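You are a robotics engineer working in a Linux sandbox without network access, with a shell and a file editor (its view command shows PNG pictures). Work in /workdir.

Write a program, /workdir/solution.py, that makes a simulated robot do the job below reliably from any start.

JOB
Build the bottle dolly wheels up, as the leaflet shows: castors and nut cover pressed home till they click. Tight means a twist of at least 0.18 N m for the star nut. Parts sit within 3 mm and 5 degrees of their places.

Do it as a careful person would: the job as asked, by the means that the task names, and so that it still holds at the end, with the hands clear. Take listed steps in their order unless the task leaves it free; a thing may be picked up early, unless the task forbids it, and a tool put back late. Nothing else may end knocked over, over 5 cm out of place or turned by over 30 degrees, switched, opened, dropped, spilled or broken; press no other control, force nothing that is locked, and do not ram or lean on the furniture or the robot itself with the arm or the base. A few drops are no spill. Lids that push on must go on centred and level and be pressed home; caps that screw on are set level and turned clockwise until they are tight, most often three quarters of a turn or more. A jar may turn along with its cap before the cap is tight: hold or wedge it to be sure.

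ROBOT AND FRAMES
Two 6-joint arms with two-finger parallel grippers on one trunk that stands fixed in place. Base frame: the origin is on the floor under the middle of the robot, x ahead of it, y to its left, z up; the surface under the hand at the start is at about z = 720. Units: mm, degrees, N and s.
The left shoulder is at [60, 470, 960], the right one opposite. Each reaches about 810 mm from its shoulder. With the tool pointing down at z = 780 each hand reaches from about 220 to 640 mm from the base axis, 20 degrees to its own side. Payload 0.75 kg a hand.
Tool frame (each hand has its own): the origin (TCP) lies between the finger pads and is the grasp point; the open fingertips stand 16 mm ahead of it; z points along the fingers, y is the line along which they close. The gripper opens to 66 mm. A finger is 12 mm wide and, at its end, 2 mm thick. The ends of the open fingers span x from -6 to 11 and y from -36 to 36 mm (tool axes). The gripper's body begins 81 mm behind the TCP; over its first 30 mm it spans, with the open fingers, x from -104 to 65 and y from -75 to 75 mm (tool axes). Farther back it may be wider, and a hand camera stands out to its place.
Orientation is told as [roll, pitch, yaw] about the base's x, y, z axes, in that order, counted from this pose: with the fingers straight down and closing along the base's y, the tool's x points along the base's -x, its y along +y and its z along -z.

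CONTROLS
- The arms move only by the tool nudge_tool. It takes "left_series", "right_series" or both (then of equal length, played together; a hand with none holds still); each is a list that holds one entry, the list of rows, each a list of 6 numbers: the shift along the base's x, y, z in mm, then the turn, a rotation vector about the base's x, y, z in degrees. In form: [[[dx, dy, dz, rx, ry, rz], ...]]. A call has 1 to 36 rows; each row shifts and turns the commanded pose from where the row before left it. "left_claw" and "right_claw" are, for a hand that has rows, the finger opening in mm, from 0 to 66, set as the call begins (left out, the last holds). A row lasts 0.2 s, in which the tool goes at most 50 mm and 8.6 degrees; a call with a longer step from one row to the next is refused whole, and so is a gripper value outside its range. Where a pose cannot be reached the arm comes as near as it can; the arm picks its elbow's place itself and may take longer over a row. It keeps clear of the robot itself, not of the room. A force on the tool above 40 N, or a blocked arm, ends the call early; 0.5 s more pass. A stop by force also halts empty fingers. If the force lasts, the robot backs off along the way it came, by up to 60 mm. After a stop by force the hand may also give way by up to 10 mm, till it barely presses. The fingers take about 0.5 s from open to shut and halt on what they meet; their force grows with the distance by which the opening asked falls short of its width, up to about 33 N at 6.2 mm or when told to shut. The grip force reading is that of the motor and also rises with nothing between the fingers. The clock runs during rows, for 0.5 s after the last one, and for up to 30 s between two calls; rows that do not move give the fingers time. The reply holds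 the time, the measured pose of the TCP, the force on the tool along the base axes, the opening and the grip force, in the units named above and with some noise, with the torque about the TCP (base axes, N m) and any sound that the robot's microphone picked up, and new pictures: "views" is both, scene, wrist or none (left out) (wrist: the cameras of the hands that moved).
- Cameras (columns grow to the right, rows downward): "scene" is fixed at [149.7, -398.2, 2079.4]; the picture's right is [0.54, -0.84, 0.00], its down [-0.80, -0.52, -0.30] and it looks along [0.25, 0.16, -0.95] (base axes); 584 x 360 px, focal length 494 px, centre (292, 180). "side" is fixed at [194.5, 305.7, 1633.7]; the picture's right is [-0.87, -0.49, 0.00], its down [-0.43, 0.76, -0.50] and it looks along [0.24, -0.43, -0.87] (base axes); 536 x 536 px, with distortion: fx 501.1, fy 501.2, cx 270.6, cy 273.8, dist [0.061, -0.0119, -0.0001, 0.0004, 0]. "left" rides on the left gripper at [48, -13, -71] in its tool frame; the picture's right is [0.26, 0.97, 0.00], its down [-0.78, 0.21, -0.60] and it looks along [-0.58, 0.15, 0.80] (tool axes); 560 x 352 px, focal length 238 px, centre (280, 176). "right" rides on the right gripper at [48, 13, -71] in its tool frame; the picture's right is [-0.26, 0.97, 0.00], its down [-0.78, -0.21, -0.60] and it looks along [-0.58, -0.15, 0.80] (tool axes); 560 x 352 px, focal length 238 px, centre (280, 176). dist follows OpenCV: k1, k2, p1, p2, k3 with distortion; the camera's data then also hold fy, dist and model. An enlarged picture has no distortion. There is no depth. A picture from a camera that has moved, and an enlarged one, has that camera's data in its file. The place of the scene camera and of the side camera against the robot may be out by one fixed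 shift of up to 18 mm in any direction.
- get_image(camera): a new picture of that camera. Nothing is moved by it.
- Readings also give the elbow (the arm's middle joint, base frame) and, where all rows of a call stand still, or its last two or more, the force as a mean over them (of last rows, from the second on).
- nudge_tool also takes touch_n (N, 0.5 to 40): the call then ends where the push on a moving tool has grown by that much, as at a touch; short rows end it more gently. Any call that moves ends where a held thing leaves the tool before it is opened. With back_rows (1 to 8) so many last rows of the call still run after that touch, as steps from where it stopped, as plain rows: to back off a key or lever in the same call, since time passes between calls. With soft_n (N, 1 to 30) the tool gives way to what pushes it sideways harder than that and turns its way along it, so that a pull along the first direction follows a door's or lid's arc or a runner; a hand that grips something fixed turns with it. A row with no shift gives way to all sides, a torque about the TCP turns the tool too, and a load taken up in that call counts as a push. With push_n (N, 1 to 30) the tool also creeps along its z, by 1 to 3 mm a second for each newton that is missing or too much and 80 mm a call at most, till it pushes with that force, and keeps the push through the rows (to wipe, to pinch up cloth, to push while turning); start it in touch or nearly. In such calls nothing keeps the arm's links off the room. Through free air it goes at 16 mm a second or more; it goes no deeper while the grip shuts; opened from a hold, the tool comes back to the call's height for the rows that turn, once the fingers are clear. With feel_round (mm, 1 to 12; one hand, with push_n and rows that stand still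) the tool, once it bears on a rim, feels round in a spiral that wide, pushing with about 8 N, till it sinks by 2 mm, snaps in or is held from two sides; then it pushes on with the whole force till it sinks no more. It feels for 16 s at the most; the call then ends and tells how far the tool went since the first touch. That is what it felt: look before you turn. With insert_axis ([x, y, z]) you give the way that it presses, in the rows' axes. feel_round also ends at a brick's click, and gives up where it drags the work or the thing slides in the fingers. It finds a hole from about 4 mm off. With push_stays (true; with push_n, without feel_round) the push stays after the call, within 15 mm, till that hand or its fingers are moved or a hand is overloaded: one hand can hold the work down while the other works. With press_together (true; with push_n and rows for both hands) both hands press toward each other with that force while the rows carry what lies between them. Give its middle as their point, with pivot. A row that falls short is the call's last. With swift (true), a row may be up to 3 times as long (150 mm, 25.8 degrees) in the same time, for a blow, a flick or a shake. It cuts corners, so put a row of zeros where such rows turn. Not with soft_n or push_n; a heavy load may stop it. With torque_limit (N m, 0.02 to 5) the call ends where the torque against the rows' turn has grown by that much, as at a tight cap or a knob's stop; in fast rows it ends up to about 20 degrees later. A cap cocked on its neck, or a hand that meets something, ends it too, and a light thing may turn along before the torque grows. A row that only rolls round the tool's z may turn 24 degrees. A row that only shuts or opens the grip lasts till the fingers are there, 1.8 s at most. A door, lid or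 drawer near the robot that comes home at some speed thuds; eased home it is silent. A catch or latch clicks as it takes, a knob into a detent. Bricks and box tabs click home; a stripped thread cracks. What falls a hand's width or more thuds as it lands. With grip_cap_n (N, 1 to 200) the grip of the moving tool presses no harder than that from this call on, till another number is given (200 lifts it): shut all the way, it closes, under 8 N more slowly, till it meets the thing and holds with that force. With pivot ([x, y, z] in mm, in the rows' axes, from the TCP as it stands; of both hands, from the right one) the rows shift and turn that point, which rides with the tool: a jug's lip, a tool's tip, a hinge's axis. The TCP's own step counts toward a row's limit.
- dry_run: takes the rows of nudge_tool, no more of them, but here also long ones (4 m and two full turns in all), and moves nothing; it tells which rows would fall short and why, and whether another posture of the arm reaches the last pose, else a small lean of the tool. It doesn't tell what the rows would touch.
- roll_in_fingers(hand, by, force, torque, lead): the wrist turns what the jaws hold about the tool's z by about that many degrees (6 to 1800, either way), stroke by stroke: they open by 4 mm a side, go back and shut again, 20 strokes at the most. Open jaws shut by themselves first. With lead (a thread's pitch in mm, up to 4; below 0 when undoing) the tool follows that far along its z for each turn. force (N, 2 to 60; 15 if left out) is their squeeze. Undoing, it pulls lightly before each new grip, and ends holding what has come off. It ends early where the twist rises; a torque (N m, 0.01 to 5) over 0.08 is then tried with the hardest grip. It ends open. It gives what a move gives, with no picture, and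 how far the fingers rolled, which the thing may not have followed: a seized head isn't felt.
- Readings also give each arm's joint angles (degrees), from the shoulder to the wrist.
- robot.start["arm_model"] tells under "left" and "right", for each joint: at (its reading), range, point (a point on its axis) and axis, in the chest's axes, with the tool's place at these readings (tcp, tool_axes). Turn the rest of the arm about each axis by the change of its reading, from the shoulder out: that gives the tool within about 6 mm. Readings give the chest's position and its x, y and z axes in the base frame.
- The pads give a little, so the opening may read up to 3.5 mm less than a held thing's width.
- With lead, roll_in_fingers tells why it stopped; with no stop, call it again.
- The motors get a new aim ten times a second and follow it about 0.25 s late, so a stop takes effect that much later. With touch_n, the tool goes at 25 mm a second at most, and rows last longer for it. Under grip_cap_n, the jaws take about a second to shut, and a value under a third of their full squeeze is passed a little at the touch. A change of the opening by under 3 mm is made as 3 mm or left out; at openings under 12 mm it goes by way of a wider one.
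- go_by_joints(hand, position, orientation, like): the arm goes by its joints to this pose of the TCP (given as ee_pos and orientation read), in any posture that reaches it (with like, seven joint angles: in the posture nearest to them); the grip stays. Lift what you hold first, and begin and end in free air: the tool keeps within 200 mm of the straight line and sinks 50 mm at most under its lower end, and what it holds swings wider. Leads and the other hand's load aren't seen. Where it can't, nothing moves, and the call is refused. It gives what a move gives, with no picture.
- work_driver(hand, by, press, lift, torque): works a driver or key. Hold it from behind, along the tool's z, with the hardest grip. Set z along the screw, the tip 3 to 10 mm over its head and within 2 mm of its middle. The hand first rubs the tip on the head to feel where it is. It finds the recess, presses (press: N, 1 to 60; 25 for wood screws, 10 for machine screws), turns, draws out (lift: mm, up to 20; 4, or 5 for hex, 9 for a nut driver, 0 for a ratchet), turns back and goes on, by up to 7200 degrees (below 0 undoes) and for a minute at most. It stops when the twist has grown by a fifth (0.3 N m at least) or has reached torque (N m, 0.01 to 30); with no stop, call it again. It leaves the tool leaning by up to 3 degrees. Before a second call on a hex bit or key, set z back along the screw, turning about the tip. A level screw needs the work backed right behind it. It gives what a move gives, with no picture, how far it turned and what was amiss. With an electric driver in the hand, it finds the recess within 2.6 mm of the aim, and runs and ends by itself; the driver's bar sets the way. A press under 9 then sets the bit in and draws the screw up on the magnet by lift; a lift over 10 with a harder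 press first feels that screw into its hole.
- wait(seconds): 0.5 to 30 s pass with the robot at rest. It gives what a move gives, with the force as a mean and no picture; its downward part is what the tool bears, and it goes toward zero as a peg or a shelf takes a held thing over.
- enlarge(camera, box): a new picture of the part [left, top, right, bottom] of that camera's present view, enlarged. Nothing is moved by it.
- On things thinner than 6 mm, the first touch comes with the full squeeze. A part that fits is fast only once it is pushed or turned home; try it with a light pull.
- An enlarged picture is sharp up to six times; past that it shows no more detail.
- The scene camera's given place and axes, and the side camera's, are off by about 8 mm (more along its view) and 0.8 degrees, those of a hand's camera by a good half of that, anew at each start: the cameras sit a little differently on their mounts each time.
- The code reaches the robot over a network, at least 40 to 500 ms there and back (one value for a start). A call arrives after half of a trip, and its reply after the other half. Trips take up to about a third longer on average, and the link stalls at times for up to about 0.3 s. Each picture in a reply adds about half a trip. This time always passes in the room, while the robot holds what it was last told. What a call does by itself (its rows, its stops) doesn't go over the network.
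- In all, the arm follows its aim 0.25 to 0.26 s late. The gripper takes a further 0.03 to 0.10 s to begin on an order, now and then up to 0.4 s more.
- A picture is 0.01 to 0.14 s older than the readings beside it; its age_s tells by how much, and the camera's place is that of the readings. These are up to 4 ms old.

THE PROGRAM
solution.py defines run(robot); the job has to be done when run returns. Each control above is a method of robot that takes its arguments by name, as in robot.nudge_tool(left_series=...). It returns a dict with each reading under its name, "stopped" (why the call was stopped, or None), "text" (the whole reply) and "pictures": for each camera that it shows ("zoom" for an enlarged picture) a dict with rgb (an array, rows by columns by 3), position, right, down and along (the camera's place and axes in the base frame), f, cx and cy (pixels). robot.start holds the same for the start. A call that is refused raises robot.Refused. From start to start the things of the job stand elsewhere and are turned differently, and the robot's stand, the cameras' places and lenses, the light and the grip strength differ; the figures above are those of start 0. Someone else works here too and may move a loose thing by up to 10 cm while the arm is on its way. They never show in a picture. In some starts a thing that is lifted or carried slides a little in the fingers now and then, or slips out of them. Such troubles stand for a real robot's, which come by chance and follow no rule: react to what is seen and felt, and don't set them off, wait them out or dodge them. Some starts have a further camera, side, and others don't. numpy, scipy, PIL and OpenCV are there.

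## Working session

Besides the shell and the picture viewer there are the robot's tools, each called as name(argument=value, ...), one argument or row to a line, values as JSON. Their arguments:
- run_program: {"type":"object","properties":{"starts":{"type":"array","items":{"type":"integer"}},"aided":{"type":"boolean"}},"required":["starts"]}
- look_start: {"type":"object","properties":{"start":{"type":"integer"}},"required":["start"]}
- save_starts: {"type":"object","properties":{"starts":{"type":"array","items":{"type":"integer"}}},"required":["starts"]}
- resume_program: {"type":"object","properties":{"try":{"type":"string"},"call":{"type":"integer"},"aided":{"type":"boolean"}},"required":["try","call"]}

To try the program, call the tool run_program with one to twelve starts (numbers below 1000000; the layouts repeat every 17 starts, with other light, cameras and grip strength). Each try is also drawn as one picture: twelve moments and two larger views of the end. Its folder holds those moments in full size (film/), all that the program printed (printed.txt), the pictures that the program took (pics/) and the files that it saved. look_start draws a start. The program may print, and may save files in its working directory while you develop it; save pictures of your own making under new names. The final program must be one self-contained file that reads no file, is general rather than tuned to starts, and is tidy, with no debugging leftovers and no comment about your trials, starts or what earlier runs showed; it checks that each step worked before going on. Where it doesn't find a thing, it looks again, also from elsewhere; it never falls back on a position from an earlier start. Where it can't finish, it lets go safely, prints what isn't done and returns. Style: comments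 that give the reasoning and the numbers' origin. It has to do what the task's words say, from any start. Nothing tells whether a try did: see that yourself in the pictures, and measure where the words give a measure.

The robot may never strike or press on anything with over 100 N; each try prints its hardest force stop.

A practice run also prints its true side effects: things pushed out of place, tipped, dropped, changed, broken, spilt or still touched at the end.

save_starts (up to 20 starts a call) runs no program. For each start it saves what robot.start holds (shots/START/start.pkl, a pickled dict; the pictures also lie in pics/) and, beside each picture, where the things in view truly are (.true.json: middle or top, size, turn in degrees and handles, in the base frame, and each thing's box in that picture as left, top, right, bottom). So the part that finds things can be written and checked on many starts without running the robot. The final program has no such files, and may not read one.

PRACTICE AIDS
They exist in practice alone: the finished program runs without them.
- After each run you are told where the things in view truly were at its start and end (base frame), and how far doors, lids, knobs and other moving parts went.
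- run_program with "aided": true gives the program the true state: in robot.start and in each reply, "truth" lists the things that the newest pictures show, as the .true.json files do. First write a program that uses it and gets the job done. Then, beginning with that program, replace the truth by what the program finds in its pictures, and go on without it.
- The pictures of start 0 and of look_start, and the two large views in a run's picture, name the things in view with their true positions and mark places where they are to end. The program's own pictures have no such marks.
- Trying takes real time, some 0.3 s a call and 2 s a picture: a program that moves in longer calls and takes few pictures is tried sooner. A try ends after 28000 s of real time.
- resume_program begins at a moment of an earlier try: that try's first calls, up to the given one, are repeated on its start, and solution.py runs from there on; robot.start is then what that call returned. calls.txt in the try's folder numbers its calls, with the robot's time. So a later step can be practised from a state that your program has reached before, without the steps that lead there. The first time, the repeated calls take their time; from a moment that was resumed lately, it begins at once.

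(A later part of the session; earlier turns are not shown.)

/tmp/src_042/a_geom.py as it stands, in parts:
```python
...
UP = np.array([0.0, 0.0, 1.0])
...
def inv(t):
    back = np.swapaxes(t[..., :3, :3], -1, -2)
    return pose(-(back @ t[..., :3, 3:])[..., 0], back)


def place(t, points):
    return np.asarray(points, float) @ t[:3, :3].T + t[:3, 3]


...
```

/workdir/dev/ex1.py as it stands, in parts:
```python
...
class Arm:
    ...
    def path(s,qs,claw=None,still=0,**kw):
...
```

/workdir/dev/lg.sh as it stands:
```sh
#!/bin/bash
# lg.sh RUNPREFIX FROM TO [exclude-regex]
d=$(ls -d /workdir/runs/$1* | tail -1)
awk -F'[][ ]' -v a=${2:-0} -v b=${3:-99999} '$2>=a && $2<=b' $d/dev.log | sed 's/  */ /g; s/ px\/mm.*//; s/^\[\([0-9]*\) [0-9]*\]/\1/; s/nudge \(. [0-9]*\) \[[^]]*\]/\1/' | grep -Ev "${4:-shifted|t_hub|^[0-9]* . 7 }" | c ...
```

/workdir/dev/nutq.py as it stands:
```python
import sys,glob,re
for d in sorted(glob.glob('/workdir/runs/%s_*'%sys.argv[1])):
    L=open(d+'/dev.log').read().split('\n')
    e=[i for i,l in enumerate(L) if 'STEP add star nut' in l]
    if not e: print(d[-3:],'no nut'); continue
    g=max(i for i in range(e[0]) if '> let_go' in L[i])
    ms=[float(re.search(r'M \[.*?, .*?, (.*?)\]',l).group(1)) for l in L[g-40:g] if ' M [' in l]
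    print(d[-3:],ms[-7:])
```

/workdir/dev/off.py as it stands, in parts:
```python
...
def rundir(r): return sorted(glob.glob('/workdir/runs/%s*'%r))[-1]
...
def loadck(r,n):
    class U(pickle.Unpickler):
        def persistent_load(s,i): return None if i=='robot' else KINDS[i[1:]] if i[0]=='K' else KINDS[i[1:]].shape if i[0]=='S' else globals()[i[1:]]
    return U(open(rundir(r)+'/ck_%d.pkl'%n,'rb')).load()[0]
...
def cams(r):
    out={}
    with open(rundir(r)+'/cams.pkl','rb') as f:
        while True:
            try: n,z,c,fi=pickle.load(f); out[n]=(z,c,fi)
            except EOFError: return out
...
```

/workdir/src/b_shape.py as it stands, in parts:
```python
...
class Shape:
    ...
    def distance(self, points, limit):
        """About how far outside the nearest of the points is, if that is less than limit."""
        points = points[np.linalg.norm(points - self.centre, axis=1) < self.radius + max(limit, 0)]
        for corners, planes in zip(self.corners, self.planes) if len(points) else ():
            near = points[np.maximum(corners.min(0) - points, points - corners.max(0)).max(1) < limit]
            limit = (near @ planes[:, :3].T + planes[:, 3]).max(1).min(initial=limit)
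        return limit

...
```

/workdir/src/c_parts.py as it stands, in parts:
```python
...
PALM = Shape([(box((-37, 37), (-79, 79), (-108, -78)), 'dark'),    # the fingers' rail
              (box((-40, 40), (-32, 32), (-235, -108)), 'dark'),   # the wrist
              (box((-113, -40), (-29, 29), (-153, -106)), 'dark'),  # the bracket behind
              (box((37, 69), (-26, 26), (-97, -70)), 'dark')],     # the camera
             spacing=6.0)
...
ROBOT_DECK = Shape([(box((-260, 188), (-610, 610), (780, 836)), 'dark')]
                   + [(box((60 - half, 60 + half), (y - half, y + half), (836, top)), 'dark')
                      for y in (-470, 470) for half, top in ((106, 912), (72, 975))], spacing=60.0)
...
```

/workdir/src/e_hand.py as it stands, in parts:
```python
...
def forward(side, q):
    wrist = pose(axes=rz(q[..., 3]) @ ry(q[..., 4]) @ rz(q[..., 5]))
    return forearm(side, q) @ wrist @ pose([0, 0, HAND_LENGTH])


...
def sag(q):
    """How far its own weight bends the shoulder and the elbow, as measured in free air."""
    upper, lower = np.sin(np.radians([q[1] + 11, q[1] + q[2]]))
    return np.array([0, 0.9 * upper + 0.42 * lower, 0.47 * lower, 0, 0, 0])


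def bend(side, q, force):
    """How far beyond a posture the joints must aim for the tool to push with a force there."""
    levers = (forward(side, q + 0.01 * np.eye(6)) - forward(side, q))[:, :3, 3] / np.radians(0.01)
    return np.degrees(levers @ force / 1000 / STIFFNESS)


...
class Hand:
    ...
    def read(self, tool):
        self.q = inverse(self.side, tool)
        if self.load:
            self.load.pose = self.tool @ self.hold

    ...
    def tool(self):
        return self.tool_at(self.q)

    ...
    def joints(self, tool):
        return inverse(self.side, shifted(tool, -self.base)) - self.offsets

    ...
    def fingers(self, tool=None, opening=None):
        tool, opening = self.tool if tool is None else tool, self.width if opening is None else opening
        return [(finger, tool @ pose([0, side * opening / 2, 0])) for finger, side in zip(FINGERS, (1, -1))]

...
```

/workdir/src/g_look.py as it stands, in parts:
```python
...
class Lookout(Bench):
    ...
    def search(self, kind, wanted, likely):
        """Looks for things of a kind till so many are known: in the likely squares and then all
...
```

```bash
cd /workdir
for d in runs/062_*; do echo "== $d $(grep -c 'ENTER.*False' $d/dev.log) misses, clicks $(grep -ci 'heard.*\(snap\|click\)' $d/dev.log)"; grep 'SETBACK\|CRASH\|> \(unblock\|shove\|drag\)\|heard.*\(thud\|crack\)\|TEXT.*\(left the tool\|passed its limit\)' $d/dev.log | grep -v 'finds no grip' | cut -c1-110; done; python3 dev/nutq.py 062 | cut -c1-4,24-
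```

```text
== runs/062_start171 1 misses, clicks 6
[717 1058] SETBACK the castor has missed its seat
== runs/062_start175 0 misses, clicks 6
[137 197] SETBACK lost track of the arm
[159 221] SETBACK lost track of the arm
[516 745] TEXT stopped in row 3 (right hand): the force on the tool passed its limit at 48 N (the readings are
== runs/062_start177 1 misses, clicks 6
[24 48] SETBACK the hub was moved while the hand looked at it
== runs/062_start178 0 misses, clicks 6
[246 355] TEXT stopped in row 5 (left hand): the held thing left the tool; the commanded pose is now the measu
[247 356] SETBACK lost track of the arm
[492 743] SETBACK the castor was not where it had been
== runs/062_start184 8 misses, clicks 6
[353 612] TEXT stopped in row 4 (right hand): the held thing left the tool; the commanded pose is now the meas
[354 613] SETBACK lost track of the clamp plate
== runs/062_start187 3 misses, clicks 6
[664 1209] SETBACK the socket is too near the end of the reach for pressing
[664 1209] SETBACK the dolly cannot be turned
== runs/062_start190 4 misses, clicks 6
[396 745] SETBACK the star nut was not where it had been
[667 1302] TEXT stopped in row 8 (right hand): the held thing left the tool; the commanded pose is now the mea
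[668 1304] SETBACK lost track of the castor
[852 1692] TEXT stopped in row 8 (right hand): the held thing left the tool; the commanded pose is now the mea
[853 1693] SETBACK lost track of the castor
== runs/062_start191 2 misses, clicks 6
== runs/062_start196 17 misses, clicks 6
[344 536] SETBACK the arm would not go onto its seat
[501 777] SETBACK the arm would not go onto its seat
[774 1217] SETBACK lost track of the nut cover
== runs/062_start197 6 misses, clicks 6
== runs/062_start199 0 misses, clicks 6
[281 422] SETBACK the fingers did not get round the arm
[295 442] SETBACK the fingers did not get round the arm
[645 997] SETBACK the castor has missed its seat
[660 1016] SETBACK lost track of the dolly
[762 1190] SETBACK the castor has missed its seat
== runs/062_start203 4 misses, clicks 6
171 0.12, 0.13, 0.23, 0.54]
175 0.07, 0.34, 0.18, 0.55]
177 0.11, 0.04, 0.2, 0.57]
178 .11, 0.11, 0.26, 0.49]
184 .08, 0.06, 0.19, 0.55]
187 0.16, 0.13, 0.2, 0.52]
190 0.27, 0.28, 0.23, 0.54]
191 .12, 0.23, 0.42, 0.4]
196 0.1, 0.11, 0.11, 0.48]
197 0.09, 0.07, 0.26, 0.45]
199 .23, 0.3, 0.41, 0.45]
203 0.11, 0.28, 0.42, 0.48]
```

```bash
cd /workdir; W=140 dev/lg.sh 062_start175 508 520 | grep -v 'TEXT stops\|lined up' | head -32; echo; W=140 dev/lg.sh 062_start175 130 140 | grep -v 'TEXT stops\|lined up' | head -24; echo; grep 'ENTER\|SETBACK\|STEP add\|cal ' runs/062_start196/dev.log | cut -c1-150 | head -48
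```

```text
508 r 5 -> [433.7, -51.7, 793.5] F [0.5, -0.4, 4.6] M [-0.06, 0.11, 0.01] w 26.9 
509 fit#265 cover e0.84 w0.82 c0.99 s0.74 [431.8 -53.5 784. ] yaw -26.9 tilt 0.4
510 fit#266 t_dolly e0.67 w0.64 c0.99 s0.32 [419.6 -49.4 751.9] yaw 163.3 tilt 0.1
510 fit#267 t_nut e0.63 w0.57 c0.99 s0.65 [432. -53.3 772.9] yaw -178.1 tilt 0.1
510 mis [-0.15 -0.24 2.11 -0.24 -0.18 -0. ]
510 ENTER nut cover [-0.5 0. ] True [-0.15 -0.24 2.11 -0.24 -0.18 -0. ]
510 > bear_on right nut cover
511 r 6 -> [433.6, -51.3, 793.2] F [2.0, 0.4, 16.2] M [-0.09, -0.01, 0.01] w 26.9 
512 r 4 -> [433.6, -51.4, 793.0] F [4.2, 2.6, 21.4] M [-0.13, 0.04, 0.02] w 26.9 
513 r 4 -> [434.3, -52.0, 792.4] F [0.1, -0.7, 25.7] M [-0.34, -0.2, 0.04] w 26.9 
514 r 4 -> [434.3, -52.0, 792.4] F [3.0, 2.5, 32.3] M [-0.44, -0.12, 0.0] w 26.9 
515 r 4 -> [434.3, -52.1, 792.4] F [-0.1, -0.3, 35.5] M [-0.41, -0.25, 0.07] w 26.9 
516 TEXT stopped in row 3 (right hand): the force on the tool passed its limit at 48 N (the readings are from after the stop); the commanded
516 r 4 -> [434.0, -51.9, 792.6] F [0.8, 1.1, 1.8] M [-0.09, 0.0, -0.03] w 26.9 stopped in row 3 (right hand): the force on the tool passed 
517 r 3 -> [434.4, -51.2, 796.2] F [-0.1, 1.2, -2.2] M [0.04, 0.05, 0.02] w 26.9 
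518 fit#268 cover e0.84 w0.80 c0.99 s0.74 [432.1 -52.6 786.5] yaw -26.7 tilt 0.3
519 fit#269 t_dolly e0.66 w0.64 c0.99 s0.32 [419.4 -49.2 751.8] yaw 163.3 tilt 0.1
519 fit#270 t_nut e0.61 w0.55 c0.99 s0.67 [431.7 -53.1 772.8] yaw -178.5 tilt 0.1
519 mis [ 0.44 0.43 4.69 -0.25 0.16 -0. ]
519 > let_go right
520 r 2 -> [435.2, -50.2, 797.8] F [-0.1, -0.5, -2.5] M [0.03, 0.03, 0.04] w 26.9 

130 l 2 -> [441.2, 23.3, 747.7] F [-4.8, 5.3, -0.4] M [-0.22, -0.1, 0.02] w 28.9 
131 l 1 {'left_claw': 44.9} -> [441.4, 23.2, 747.8] F [-5.9, 6.3, 1.0] M [-0.02, -0.02, 0.06] w 44.9 
132 l 6 -> [441.4, 29.4, 787.4] F [5.8, -7.6, -2.6] M [-0.06, -0.01, 0.02] w 44.9 
132 > confirm left arm arm
133 fit#65 arm e0.79 w0.76 c0.99 s0.83 [439.6 27.3 738. ] yaw 89.8 tilt 1.2
134 SEATED arm False [ 0.66 0.93 3.89 1.11 0.41 -1.12]
135 l 10 {'left_claw': 66.0} -> [421.3, 15.9, 840.7] F [1.7, -2.3, -1.4] M [-0.07, -0.06, 0.01] w 66.0 
136 fit#67 arm e0.76 w0.75 c0.99 s0.96 [439.7 27.4 739.1] yaw 89.9 tilt 0.8
137 SEATED arm False [ 0.57 1.24 5.18 0.57 0.59 -1.1 ]
137 SETBACK lost track of the arm
137 > find_again arm
138 l 3 {'left_claw': 66.0} -> [421.1, 15.5, 835.2] F [5.5, -8.5, -0.8] M [0.08, 0.01, -0.06] w 66.0 
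139 fit#69 arm e0.77 w0.73 c0.99 s0.94 [439.6 27.6 738.6] yaw 89.9 tilt 0.3
139 fit#70 arm e0.77 w0.73 c0.99 s0.94 [439.6 27.6 738.6] yaw 89.9 tilt 0.3
139 fit#71 arm e0.76 w0.74 c0.99 s0.94 [439.6 27.5 738.8] yaw 89.9 tilt 0.9
140 fit#72 tray e0.00 w0.00 c0.00 s0.00 [0. 0. 5.5] yaw 0.0 tilt 0.0
140 fit#73 hub e0.82 w0.77 c0.92 s0.54 [440.2 -62.1 745.6] yaw 19.2 tilt 0.6
140 > grasp left

[23 43] cal [ -0.     0.17   0.16  -1.28   2.5   -0.57   3.03  -0.58  -5.87   0.21   0.06  -0.02 554.58 -92.1  718.48  41.55] bias [-0.38  0.95  0.14]
[92 147] cal [  0.11  -0.42   0.1   -2.54  -0.37   1.77   2.27  -2.3   -1.27   0.26  -0.27  -0.13 458.83 -78.19 720.76  26.1 ] bias [-0.09  0.24  0.07
[128 201] ENTER arm [-1.5  0. ] False [-0.76  0.9  19.32 -0.54 -0.46  0.04]
[150 237] ENTER arm [-1.5  0. ] True [-1.81  1.65  9.72  0.42  1.06 -0.09]
[157 244] STEP add arm 1 134s cpu 6s
[206 322] ENTER arm [-1.5  0. ] True [-0.73  1.51 12.5   0.06 -0.63  0.07]
[213 332] STEP add arm 2 125s cpu 3s
[252 396] ENTER arm [-1.5  0. ] False [-1.56  0.49 20.87 -0.25 -0.51 -1.84]
[269 422] ENTER arm [-1.5  0. ] False [ 1.3  -3.88 23.36 -0.53 -0.44  0.06]
[276 432] ENTER arm [0.1 0. ] False [ 2.37 -0.72 20.52 -0.42 -0.36  0.27]
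[301 474] ENTER arm [-3.1  0. ] False [-0.71  1.25 20.74 -0.18 -0.33 -0.42]
[311 485] ENTER arm [-1.5  1.2] False [ 2.59 -0.71 20.28 -0.28 -0.59 -0.59]
[326 508] ENTER arm [-1.5 -1.2] False [ 1.04 -0.86 20.14 -0.57 -0.64 -0.26]
[333 518] ENTER arm [1.3 0. ] False [ 2.34 -3.16 22.73 -0.84 -0.55 -0.45]
[344 536] ENTER arm [-4.3  0. ] False [-0.76  2.27 20.15 -0.21 -0.37 -0.3 ]
[344 536] SETBACK the arm would not go onto its seat
[361 559] ENTER arm [-1.5  0. ] True [-2.68  1.63 11.33  0.58 -0.06 -0.34]
[368 569] STEP add arm 3 476s cpu 13s
[368 569] SETBACK the left hand finds no grip on the arm
[414 643] ENTER arm [-1.5  0. ] False [ 0.39 -0.22 21.09 -1.65 -1.11 -1.09]
[421 652] ENTER arm [-1.5  0. ] False [ 0.16  0.62 20.97 -0.05 -0.51 -0.24]
[430 666] ENTER arm [0.1 0. ] False [ 3.31 -1.57 20.6   0.21 -0.7   0.33]
[441 680] ENTER arm [-3.1  0. ] False [-0.37  1.16 20.84 -0.67 -0.54 -0.2 ]
[462 712] ENTER arm [-1.5  1.2] False [ 1.17  1.67 19.79 -0.19 -0.47 -0.41]
[473 730] ENTER arm [-1.5 -1.2] False [ 1.11 -3.03 22.97 -0.49 -0.65  0.2 ]
[488 754] ENTER arm [1.3 0. ] False [ 3.27 -3.19 22.39 -0.86 -0.48  0.03]
[501 777] ENTER arm [-4.3  0. ] False [-0.95  3.28 20.67  0.07 -0.19  0.11]
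[501 777] SETBACK the arm would not go onto its seat
[526 812] ENTER arm [-1.5  0. ] True [-0.72  1.36 13.62  0.23 -0.42 -0.47]
[533 822] STEP add arm 4 524s cpu 7s
[536 826] SETBACK the left hand finds no grip on the arm
[581 899] ENTER arm [-1.5  0. ] True [-3.92  2.37 13.81 -0.65 -0.4  -1.81]
[588 907] STEP add arm 5 148s cpu 4s
[623 964] ENTER clamp plate [-0.5  0. ] True [-0.42 -0.42 16.62  0.14 -0.29  0.  ]
[629 971] STEP add clamp plate 1 120s cpu 5s
[670 1038] ENTER star nut [-0.5  0. ] True [ 0.01  0.09  8.11 -0.07  0.05  0.  ]
[768 1208] STEP add star nut 1 867s cpu 12s
[774 1217] SETBACK lost track of the nut cover
[802 1254] ENTER nut cover [-0.5  0. ] True [-0.28 -0.16  2.01  0.07 -0.1   0.  ]
[807 1263] STEP add nut cover 1 132s cpu 7s
[830 1299] ENTER castor [-0.5  0. ] True [ 0.88 -0.43 11.75  0.07 -0.78 -0.17]
[836 1310] STEP add castor 1 118s cpu 4s
[857 1341] ENTER castor [-0.5  0. ] True [-0.26  0.92 10.77  0.1  -0.14  0.88]
[863 1353] STEP add castor 2 112s cpu 5s
[886 1387] ENTER castor [-0.5  0. ] True [ 1.29  1.41 11.3   0.3   0.13 -0.23]
[893 1400] STEP add castor 3 115s cpu 5s
[932 1460] ENTER castor [-0.5  0. ] True [ 1.31 -1.58 10.32  0.21 -0.15 -0.23]
[937 1471] STEP add castor 4 156s cpu 6s
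```

```bash
cd /workdir; for a in "171 707 718" "199 636 646" "199 653 661" "199 753 763"; do set -- $a; echo "== $a"; W=125 dev/lg.sh 062_start$1 $2 $3 | grep -v 'TEXT stops\|lined up\|t_arm\|fit#.*castor' | sed 's/ M \[.*\] w/ w/' | tail -13; done; python3 - <<'EOF'
import glob,re
out=[]
for d in sorted(glob.glob('/workdir/runs/05[56]_*')+glob.glob('/workdir/runs/06[12]_*')):
    L=open(d+'/dev.log').read().split('\n'); s=''
    for i,l in enumerate(L):
        if '> bear_on' in l and 'cover' in l:
            n=0;c=False
            for m in L[i+1:]:
                if re.search('heard.*(snap|click)',m): c=True
                if '  nudge' in m:
                    n+=1
                    if c: break
                if '> ' in m and '->' not in m or 'fit#' in m: break
            s+='%d%s '%(n,'c' if c else '-')
    out.append(s.strip())
print(out)
EOF
```

```text
== 171 707 718
707 l 5 -> [250.1, 56.9, 773.4] F [2.4, -1.7, 8.8] w 26.8 
708 l 4 -> [250.1, 56.9, 773.4] F [1.5, -1.8, 10.4] w 26.8 
709 l 4 -> [250.0, 56.9, 773.4] F [2.2, -1.2, 10.4] w 26.8 
710 l 4 -> [250.0, 56.9, 773.3] F [2.4, -2.2, 11.8] w 26.8 
711 l 4 -> [250.0, 56.9, 773.3] F [1.9, -1.7, 11.3] w 26.8 
712 l 4 -> [249.9, 56.9, 773.3] F [1.1, -1.0, 11.7] w 26.8 
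713 l 10 -> [263.5, 40.3, 799.3] F [0.3, 0.3, -0.5] w 26.8 
715 fit#340 t_dolly e0.96 w0.95 c0.99 s0.02 [359.9 -18.3 759.7] yaw 141.3 tilt 0.0
715 mis [ 18.31 -16.74 29.26 -2.25 -2.1 -0.22]
716 l 10 -> [281.6, 19.7, 856.2] F [-0.5, 0.4, -2.9] w 26.8 
717 SETBACK the castor has missed its seat
717 > take_aim left castor
718 l 4 -> [289.1, 99.0, 845.0] F [1.9, -5.2, -2.3] w 26.8 
== 199 636 646
636 r 4 -> [250.3, -203.1, 773.0] F [-0.8, -0.4, 21.5] w 26.9 
637 r 3 -> [250.4, -203.0, 773.0] F [0.2, -0.6, 20.8] w 26.9 
638 r 3 -> [250.4, -202.9, 773.0] F [0.3, -0.6, 22.5] w 26.9 
639 r 3 -> [250.4, -202.9, 773.0] F [0.2, -0.9, 21.6] w 26.9 
640 r 3 -> [250.4, -202.9, 773.0] F [0.4, -1.4, 22.3] w 26.9 
643 fit#316 t_dolly e0.98 w0.98 c1.00 s0.02 [ 358.7 -112.5 760.2] yaw -136.7 tilt 0.0
643 mis [ 9.79 10.15 11.6 1.15 -0.79 -0.26]
644 r 8 -> [268.0, -177.0, 818.2] F [-0.3, 0.5, -3.7] w 26.9 
645 SETBACK the castor has missed its seat
645 > take_aim right castor
646 r 4 -> [243.1, -157.5, 861.7] F [0.5, 1.2, -3.1] w 26.9 
== 199 653 661
654 fit#329 dolly e0.00 w0.00 c0.00 s0.00 [ 7.4 8.1 40.5] yaw 0.0 tilt 0.0
655 fit#330 dolly e0.18 w0.17 c0.38 s0.32 [ 267.1 -174.3 756.3] yaw 129.7 tilt 1.2
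656 r 4 -> [228.4, -140.5, 889.8] F [-1.5, -4.5, 0.3] w 26.9 
658 fit#332 t_dolly24 e0.56 w0.26 c0.82 s0.10 [ 365.2 -107.4 759.6] yaw -136.9 tilt 0.0
658 mis [-20.26 64.17 121.37 1.95 -1.81 0.41]
659 fit#333 dolly e0.35 w0.18 c0.69 s0.15 [ 360.4 -111.6 759.4] yaw -136.8 tilt 0.2
659 fit#334 dolly e0.00 w0.00 c0.00 s0.00 [ 7.4 8.1 40.5] yaw 0.0 tilt 0.0
659 fit#335 dolly e0.00 w0.00 c0.00 s0.00 [ 7.4 8.1 40.5] yaw 0.0 tilt 0.0
660 fit#336 dolly e0.17 w0.13 c0.44 s0.36 [ 256.2 -198.1 761.3] yaw 50.6 tilt 0.4
660 SETBACK lost track of the dolly
660 > find_again dolly
660 > search dolly
661 r 32 -> [270.4, -627.8, 1072.7] F [0.6, -0.2, -2.0] w 26.9 
== 199 753 763
753 l 4 -> [240.4, 0.4, 768.6] F [0.5, 1.5, 8.4] w 26.9 
754 l 4 -> [240.4, 0.4, 768.6] F [0.5, -0.3, 7.9] w 26.9 
755 l 4 -> [240.3, 0.5, 768.6] F [1.1, 0.7, 8.1] w 26.9 
756 l 4 -> [240.3, 0.5, 768.6] F [0.0, 0.4, 8.0] w 26.9 
757 l 4 -> [240.3, 0.6, 768.6] F [0.4, -0.5, 9.2] w 26.9 
758 l 11 -> [249.5, -21.0, 801.7] F [-1.9, 0.2, -3.1] w 26.9 
760 fit#372 t_dolly6 e0.94 w0.93 c0.99 s0.02 [ 353.8 -102.5 759.1] yaw -147.0 tilt 0.0
760 mis [ 15.7 -19.43 36.92 -3.2 -1.69 -1.06]
761 l 11 -> [261.2, -48.1, 866.7] F [0.3, -0.4, -3.3] w 26.9 
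762 SETBACK the castor has missed its seat
762 > swing_dolly
763 l 32 -> [269.4, 627.2, 1086.9] F [2.6, 2.0, 1.4] w 26.9 
763 > grasp right
['1c', '2c', '2c', '3c', '2c', '4c', '2c', '2c', '3c', '3c', '3c', '4c', '4c', '2c', '1c', '4c', '1c', '3c', '4c', '1c', '2c', '4c', '4c', '2c', '2c', '1c', '2c', '4c', '3c', '2c', '2c', '4c', '2c', '2c', '2c', '1c', '1c', '7- 4c', '3c', '1c', '3c', '2c', '2c', '3c', '2c', '2c', '2c', '3c']
```

```bash
cd /workdir; cat > dev/t43.py <<'EOF'
exec(open('/workdir/dev/off.py').read())
os.chdir('/tmp')
st=pickle.load(open('/workdir/shots/0/start.pkl','rb')); am=st['arm_model']['left']
print([j['range'] for j in (am['joints'] if 'joints' in am else am)] if not isinstance(am,dict) or 'joints' in am else am.keys())
import re
for r in sorted(glob.glob('/workdir/runs/056_*')+glob.glob('/workdir/runs/06[12]_*')):
    r=os.path.basename(r); Ls=open(rundir(r)+'/dev.log').read().split('\n'); C=cams(r)
    cks=sorted(int(re.search(r'ck_(\d+)',f).group(1)) for f in glob.glob(rundir(r)+'/ck_*.pkl')); b=loadck(r,cks[6])
    for i,l in enumerate(Ls):
        if '> bear_on' in l and 'castor' in l:
            n=int(l[1:].split()[0]); hand=b.left if 'left' in l else b.right
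            F=[];clk=False
            for m in Ls[i+1:]:
                if re.search('heard.*(snap|click)',m): clk=True
                if '  nudge' in m:
                    F.append(float(re.search(r'F \[.*?, .*?, (.*?)\]',m).group(1)))
                    if clk or len(F)==7: break
                if 'fit#' in m: break
            k=max(c for c in C if c<=n); tool=C[k][1]@inv(hand.mount); q=hand.joints(tool)
            aims=[q-sag(q)+bend(hand.side,q,-p*UP) for p in (0,22,46)]
            gaps=[ROBOT_DECK.distance(np.vstack([place(forward(hand.side,a),PALM.skin)]+[place(w,s.skin) for s,w in hand.fingers(forward(hand.side,a),27)]),60) for a in aims]
            if not clk or min(gaps)<25: print(r[-3:],n,hand.side[0],clk,tool[:3,3].round(),'q',q.round(),'aim46',aims[2].round()[1:3],'gap',np.round(gaps),'F',np.round(F))
EOF
python3 dev/t43.py | cut -c1-190
```

```text
dict_keys(['at', 'range', 'point', 'axis', 'slides', 'tcp', 'tool_axes'])
154 610 r True [ 258. -100.  782.] q [  62.   30.  104.   -1.   46. -148.] aim46 [ 33. 106.] gap [26. 10. -8.] F [ 3. 20.]
154 644 r True [261.  61. 781.] q [ 69.  56.  52.   1.  72. -69.] aim46 [61. 55.] gap [ 28.   6. -11.] F [ 9. 21. 25.]
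156 692 l True [256.  55. 782.] q [-64.  37.  91.   2.  52. 156.] aim46 [40. 94.] gap [30.  7. -9.] F [ 2. 21. 27.]
156 775 l True [262.  58. 782.] q [-63.  37.  91.   2.  52. 157.] aim46 [41. 93.] gap [30. 12. -5.] F [ 2. 19. 24. 28.]
157 553 r True [ 257. -112.  784.] q [  62.   26.  111.   -3.   39. -157.] aim46 [ 30. 113.] gap [19. 12. -6.] F [ 2. 13. 25.]
157 757 l True [268.  88. 782.] q [-62.  29. 106.   3.  39. 161.] aim46 [ 33. 108.] gap [28. 10. -9.] F [ 3. 13. 22. 29.]
158 572 r True [294.  -7. 785.] q [  62.   45.   74.    2.   61. -100.] aim46 [49. 76.] gap [55. 39.  9.] F [ 6. 21.]
160 531 r True [269. -13. 781.] q [ 66.  43.  80.  -2.  55. -93.] aim46 [47. 82.] gap [32. 19.  2.] F [ 5. 21. 28.]
160 662 r True [293.  48. 781.] q [ 66.  56.  53.  -2.  67. -63.] aim46 [60. 56.] gap [35. 21.  4.] F [ 8. 22.]
161 579 r True [256.  78. 782.] q [ 70.  61.  43.   0.  76. -76.] aim46 [66. 46.] gap [ 25.   5. -15.] F [ 8. 21. 26.]
161 609 r True [255. -90. 781.] q [  63.   31.  102.    1.   46. -155.] aim46 [ 34. 105.] gap [23. 11. -9.] F [ 1. 19. 24.]
165 557 r True [ 259. -185.  782.] q [  56.   19.  126.   -5.   31. -165.] aim46 [ 22. 127.] gap [19. 10. -2.] F [ 1.  5. 21.]
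165 607 r True [261.  16. 785.] q [ 67.  46.  72.   0.  62. -71.] aim46 [50. 75.] gap [29.  9. -9.] F [ 8. 20.]
166 716 l True [269.  45. 784.] q [-65.  38.  88.   2.  54. 159.] aim46 [42. 90.] gap [30.  9. -8.] F [ 2. 19. 27.]
167 643 r True [272.  34. 782.] q [ 67.  51.  63.  -0.  67. -97.] aim46 [55. 66.] gap [39. 27. -3.] F [ 8. 21. 28.]
167 785 r True [268.  61. 783.] q [ 68.  57.  51.  -1.  73. -84.] aim46 [61. 54.] gap [ 36.  15. -10.] F [ 6. 21. 24.]
167 842 r True [262.  62. 782.] q [ 69.  56.  53.  -0.  72. -85.] aim46 [61. 55.] gap [ 35.  12. -11.] F [ 8. 22.]
169 665 r True [ 323. -115.  784.] q [  53.   33.   98.    2.   47. -137.] aim46 [ 36. 100.] gap [58. 42. 23.] F [ 2. 17. 23.]
169 787 r False [387.  35. 784.] q [ 57.  68.  27.   2.  81. -61.] aim46 [73. 31.] gap [60. 60. 60.] F [ 4.  4. -2.]
172 612 r True [ 271. -109.  780.] q [  59.   29.  105.    2.   43. -159.] aim46 [ 32. 108.] gap [32. 14. -0.] F [ 3. 14. 24.]
172 667 r True [269.  76. 779.] q [ 66.  59.  47.   9.  70. -69.] aim46 [63. 50.] gap [40. 15. -2.] F [ 7. 22.]
173 597 l True [259.  51. 781.] q [-65.  38.  90.   4.  53. 156.] aim46 [41. 92.] gap [ 27.   4. -11.] F [ 6. 23.]
174 615 r True [ 267. -101.  784.] q [  61.   30.  103.    1.   47. -158.] aim46 [ 33. 105.] gap [31. 16. -4.] F [ 3. 19. 27.]
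174 709 l True [251.  61. 782.] q [-65.  34.  96.  -2.  51. 147.] aim46 [38. 98.] gap [15. 11. -9.] F [ 3. 15. 27.]
176 582 r True [ 261. -176.  782.] q [  56.   21.  123.   -3.   31. -165.] aim46 [ 23. 125.] gap [24. 11. -2.] F [ 3. 14. 23.]
176 719 l True [261.  24. 784.] q [-62.  41.  83.  -6.  57. 162.] aim46 [44. 85.] gap [42. 20.  7.] F [ 4. 19.]
179 551 r True [319. -29. 782.] q [ 60.  44.  76.   0.  57. -99.] aim46 [48. 79.] gap [60. 35. 10.] F [ 7. 21. 26.]
181 582 r True [308. -14. 781.] q [  62.   46.   73.    2.   60. -101.] aim46 [50. 76.] gap [59. 37.  6.] F [ 9. 21. 25. 36.]
182 639 r True [ 259. -192.  782.] q [  55.   18.  127.   -4.   30. -165.] aim46 [ 21. 129.] gap [21. 10. -1.] F [ 0. 20. 22.]
182 794 l True [254.  -1. 780.] q [-68.  46.  75.   2.  58. 154.] aim46 [50. 78.] gap [ 20.  -2. -24.] F [ 4. 21. 27.]
183 543 r True [ 266. -134.  782.] q [  58.   25.  114.   -1.   36. -159.] aim46 [ 28. 116.] gap [28. 13. -3.] F [ 2. 19. 27.]
183 652 l True [257.  46. 781.] q [-65.  38.  89.   2.  52. 158.] aim46 [42. 91.] gap [ 29.   5. -12.] F [ 3. 17.]
186 587 r True [ 324. -114.  784.] q [  54.   33.   97.    2.   48. -133.] aim46 [37. 99.] gap [59. 43. 23.] F [ 2. 17. 24. 27.]
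171 566 r True [266.  64. 779.] q [ 70.  58.  49.  -1.  74. -66.] aim46 [63. 52.] gap [ 25.   3. -17.] F [10. 21.]
171 705 l False [261.  60. 784.] q [-68.  35.  94.   8.  50. 150.] aim46 [39. 96.] gap [ 11.   3. -20.] F [ 2.  9. 10. 10. 12. 11. 12.]
171 734 l True [268.  53. 785.] q [-67.  37.  91.   8.  52. 151.] aim46 [41. 93.] gap [ 19.   3. -19.] F [ 3. 12. 22.]
175 565 r True [297.  -9. 780.] q [ 63.  46.  73.  -1.  61. -98.] aim46 [50. 76.] gap [52. 31.  1.] F [ 7. 20.]
177 548 r True [278.  -3. 782.] q [ 65.  45.  76.  -2.  56. -89.] aim46 [49. 79.] gap [33. 22. -1.] F [ 5. 19. 25.]
177 647 r True [ 306. -128.  782.] q [  54.   31.  103.   -2.   44. -157.] aim46 [ 34. 105.] gap [52. 38. 22.] F [ 2. 15. 24. 29.]
178 575 r True [266. -96. 781.] q [  60.   31.  102.   -0.   46. -158.] aim46 [ 34. 105.] gap [30. 11.  0.] F [ 4. 19.]
178 609 r True [259.  67. 780.] q [ 68.  58.  49.   1.  72. -79.] aim46 [62. 52.] gap [ 35.  12. -11.] F [11. 21.]
184 598 r True [268.  43. 783.] q [ 67.  52.  60.  -0.  68. -94.] aim46 [56. 63.] gap [37. 22. -3.] F [ 8. 22. 29.]
184 646 r True [295. -95. 782.] q [  58.   33.   98.   -1.   50. -160.] aim46 [ 37. 100.] gap [36. 30. 23.] F [ 2. 17. 25.]
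190 711 l True [261.  45. 783.] q [-65.  37.  90.   2.  53. 155.] aim46 [41. 92.] gap [27.  7. -9.] F [ 5. 20. 21.]
190 912 l True [265.  47. 781.] q [-65.  38.  90.   4.  53. 155.] aim46 [41. 92.] gap [ 26.   3. -12.] F [ 6. 20. 27. 28.]
191 539 r True [ 264. -112.  782.] q [  61.   27.  110.   -2.   39. -161.] aim46 [ 30. 112.] gap [24. 11. -7.] F [ 3. 18.]
191 721 l True [280.  91. 784.] q [-60.  30. 103.  -1.  44. 167.] aim46 [ 34. 105.] gap [33. 15. -1.] F [ 1. 12. 26. 31.]
196 830 r True [323. -30. 783.] q [  59.   44.   76.    1.   57. -102.] aim46 [48. 79.] gap [60. 38. 13.] F [ 5. 20. 27.]
199 633 r False [ 261. -197.  782.] q [  56.   18.  128.   -5.   30. -166.] aim46 [ 21. 130.] gap [15.  8. -1.] F [ 3.  9. 22. 21. 22. 22. 22.]
199 675 r True [ 270. -186.  783.] q [  56.   19.  125.   -5.   31. -165.] aim46 [ 22. 127.] gap [22. 10. -2.] F [ 1.  3. 17. 26. 32.]
199 750 l False [255.   0. 783.] q [-70.  44.  78.   2.  57. 151.] aim46 [47. 81.] gap [  7.   1. -25.] F [6. 8. 8. 8. 8. 8. 9.]
199 797 l True [272.   6. 789.] q [-67.  46.  72.  -1.  66. 162.] aim46 [50. 74.] gap [ 27.   9. -11.] F [ 6. 22. 26.]
203 689 r True [313. -88. 783.] q [  56.   36.   93.    1.   50. -123.] aim46 [39. 95.] gap [58. 40. 18.] F [ 6. 18.]
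```

```bash
cd /workdir && ls && wc -l src/*.py
```

```text
cams.pkl
data
dev
pics
runs
shots
solution.py
src
start0
view
   122 src/a_geom.py
   141 src/b_shape.py
   145 src/c_parts.py
   296 src/d_vision.py
   291 src/e_hand.py
   123 src/f_bench.py
   249 src/g_look.py
   118 src/h_calibrate.py
   339 src/i_handle.py
   248 src/j_dolly.py
   459 src/k_job.py
  2531 total
```

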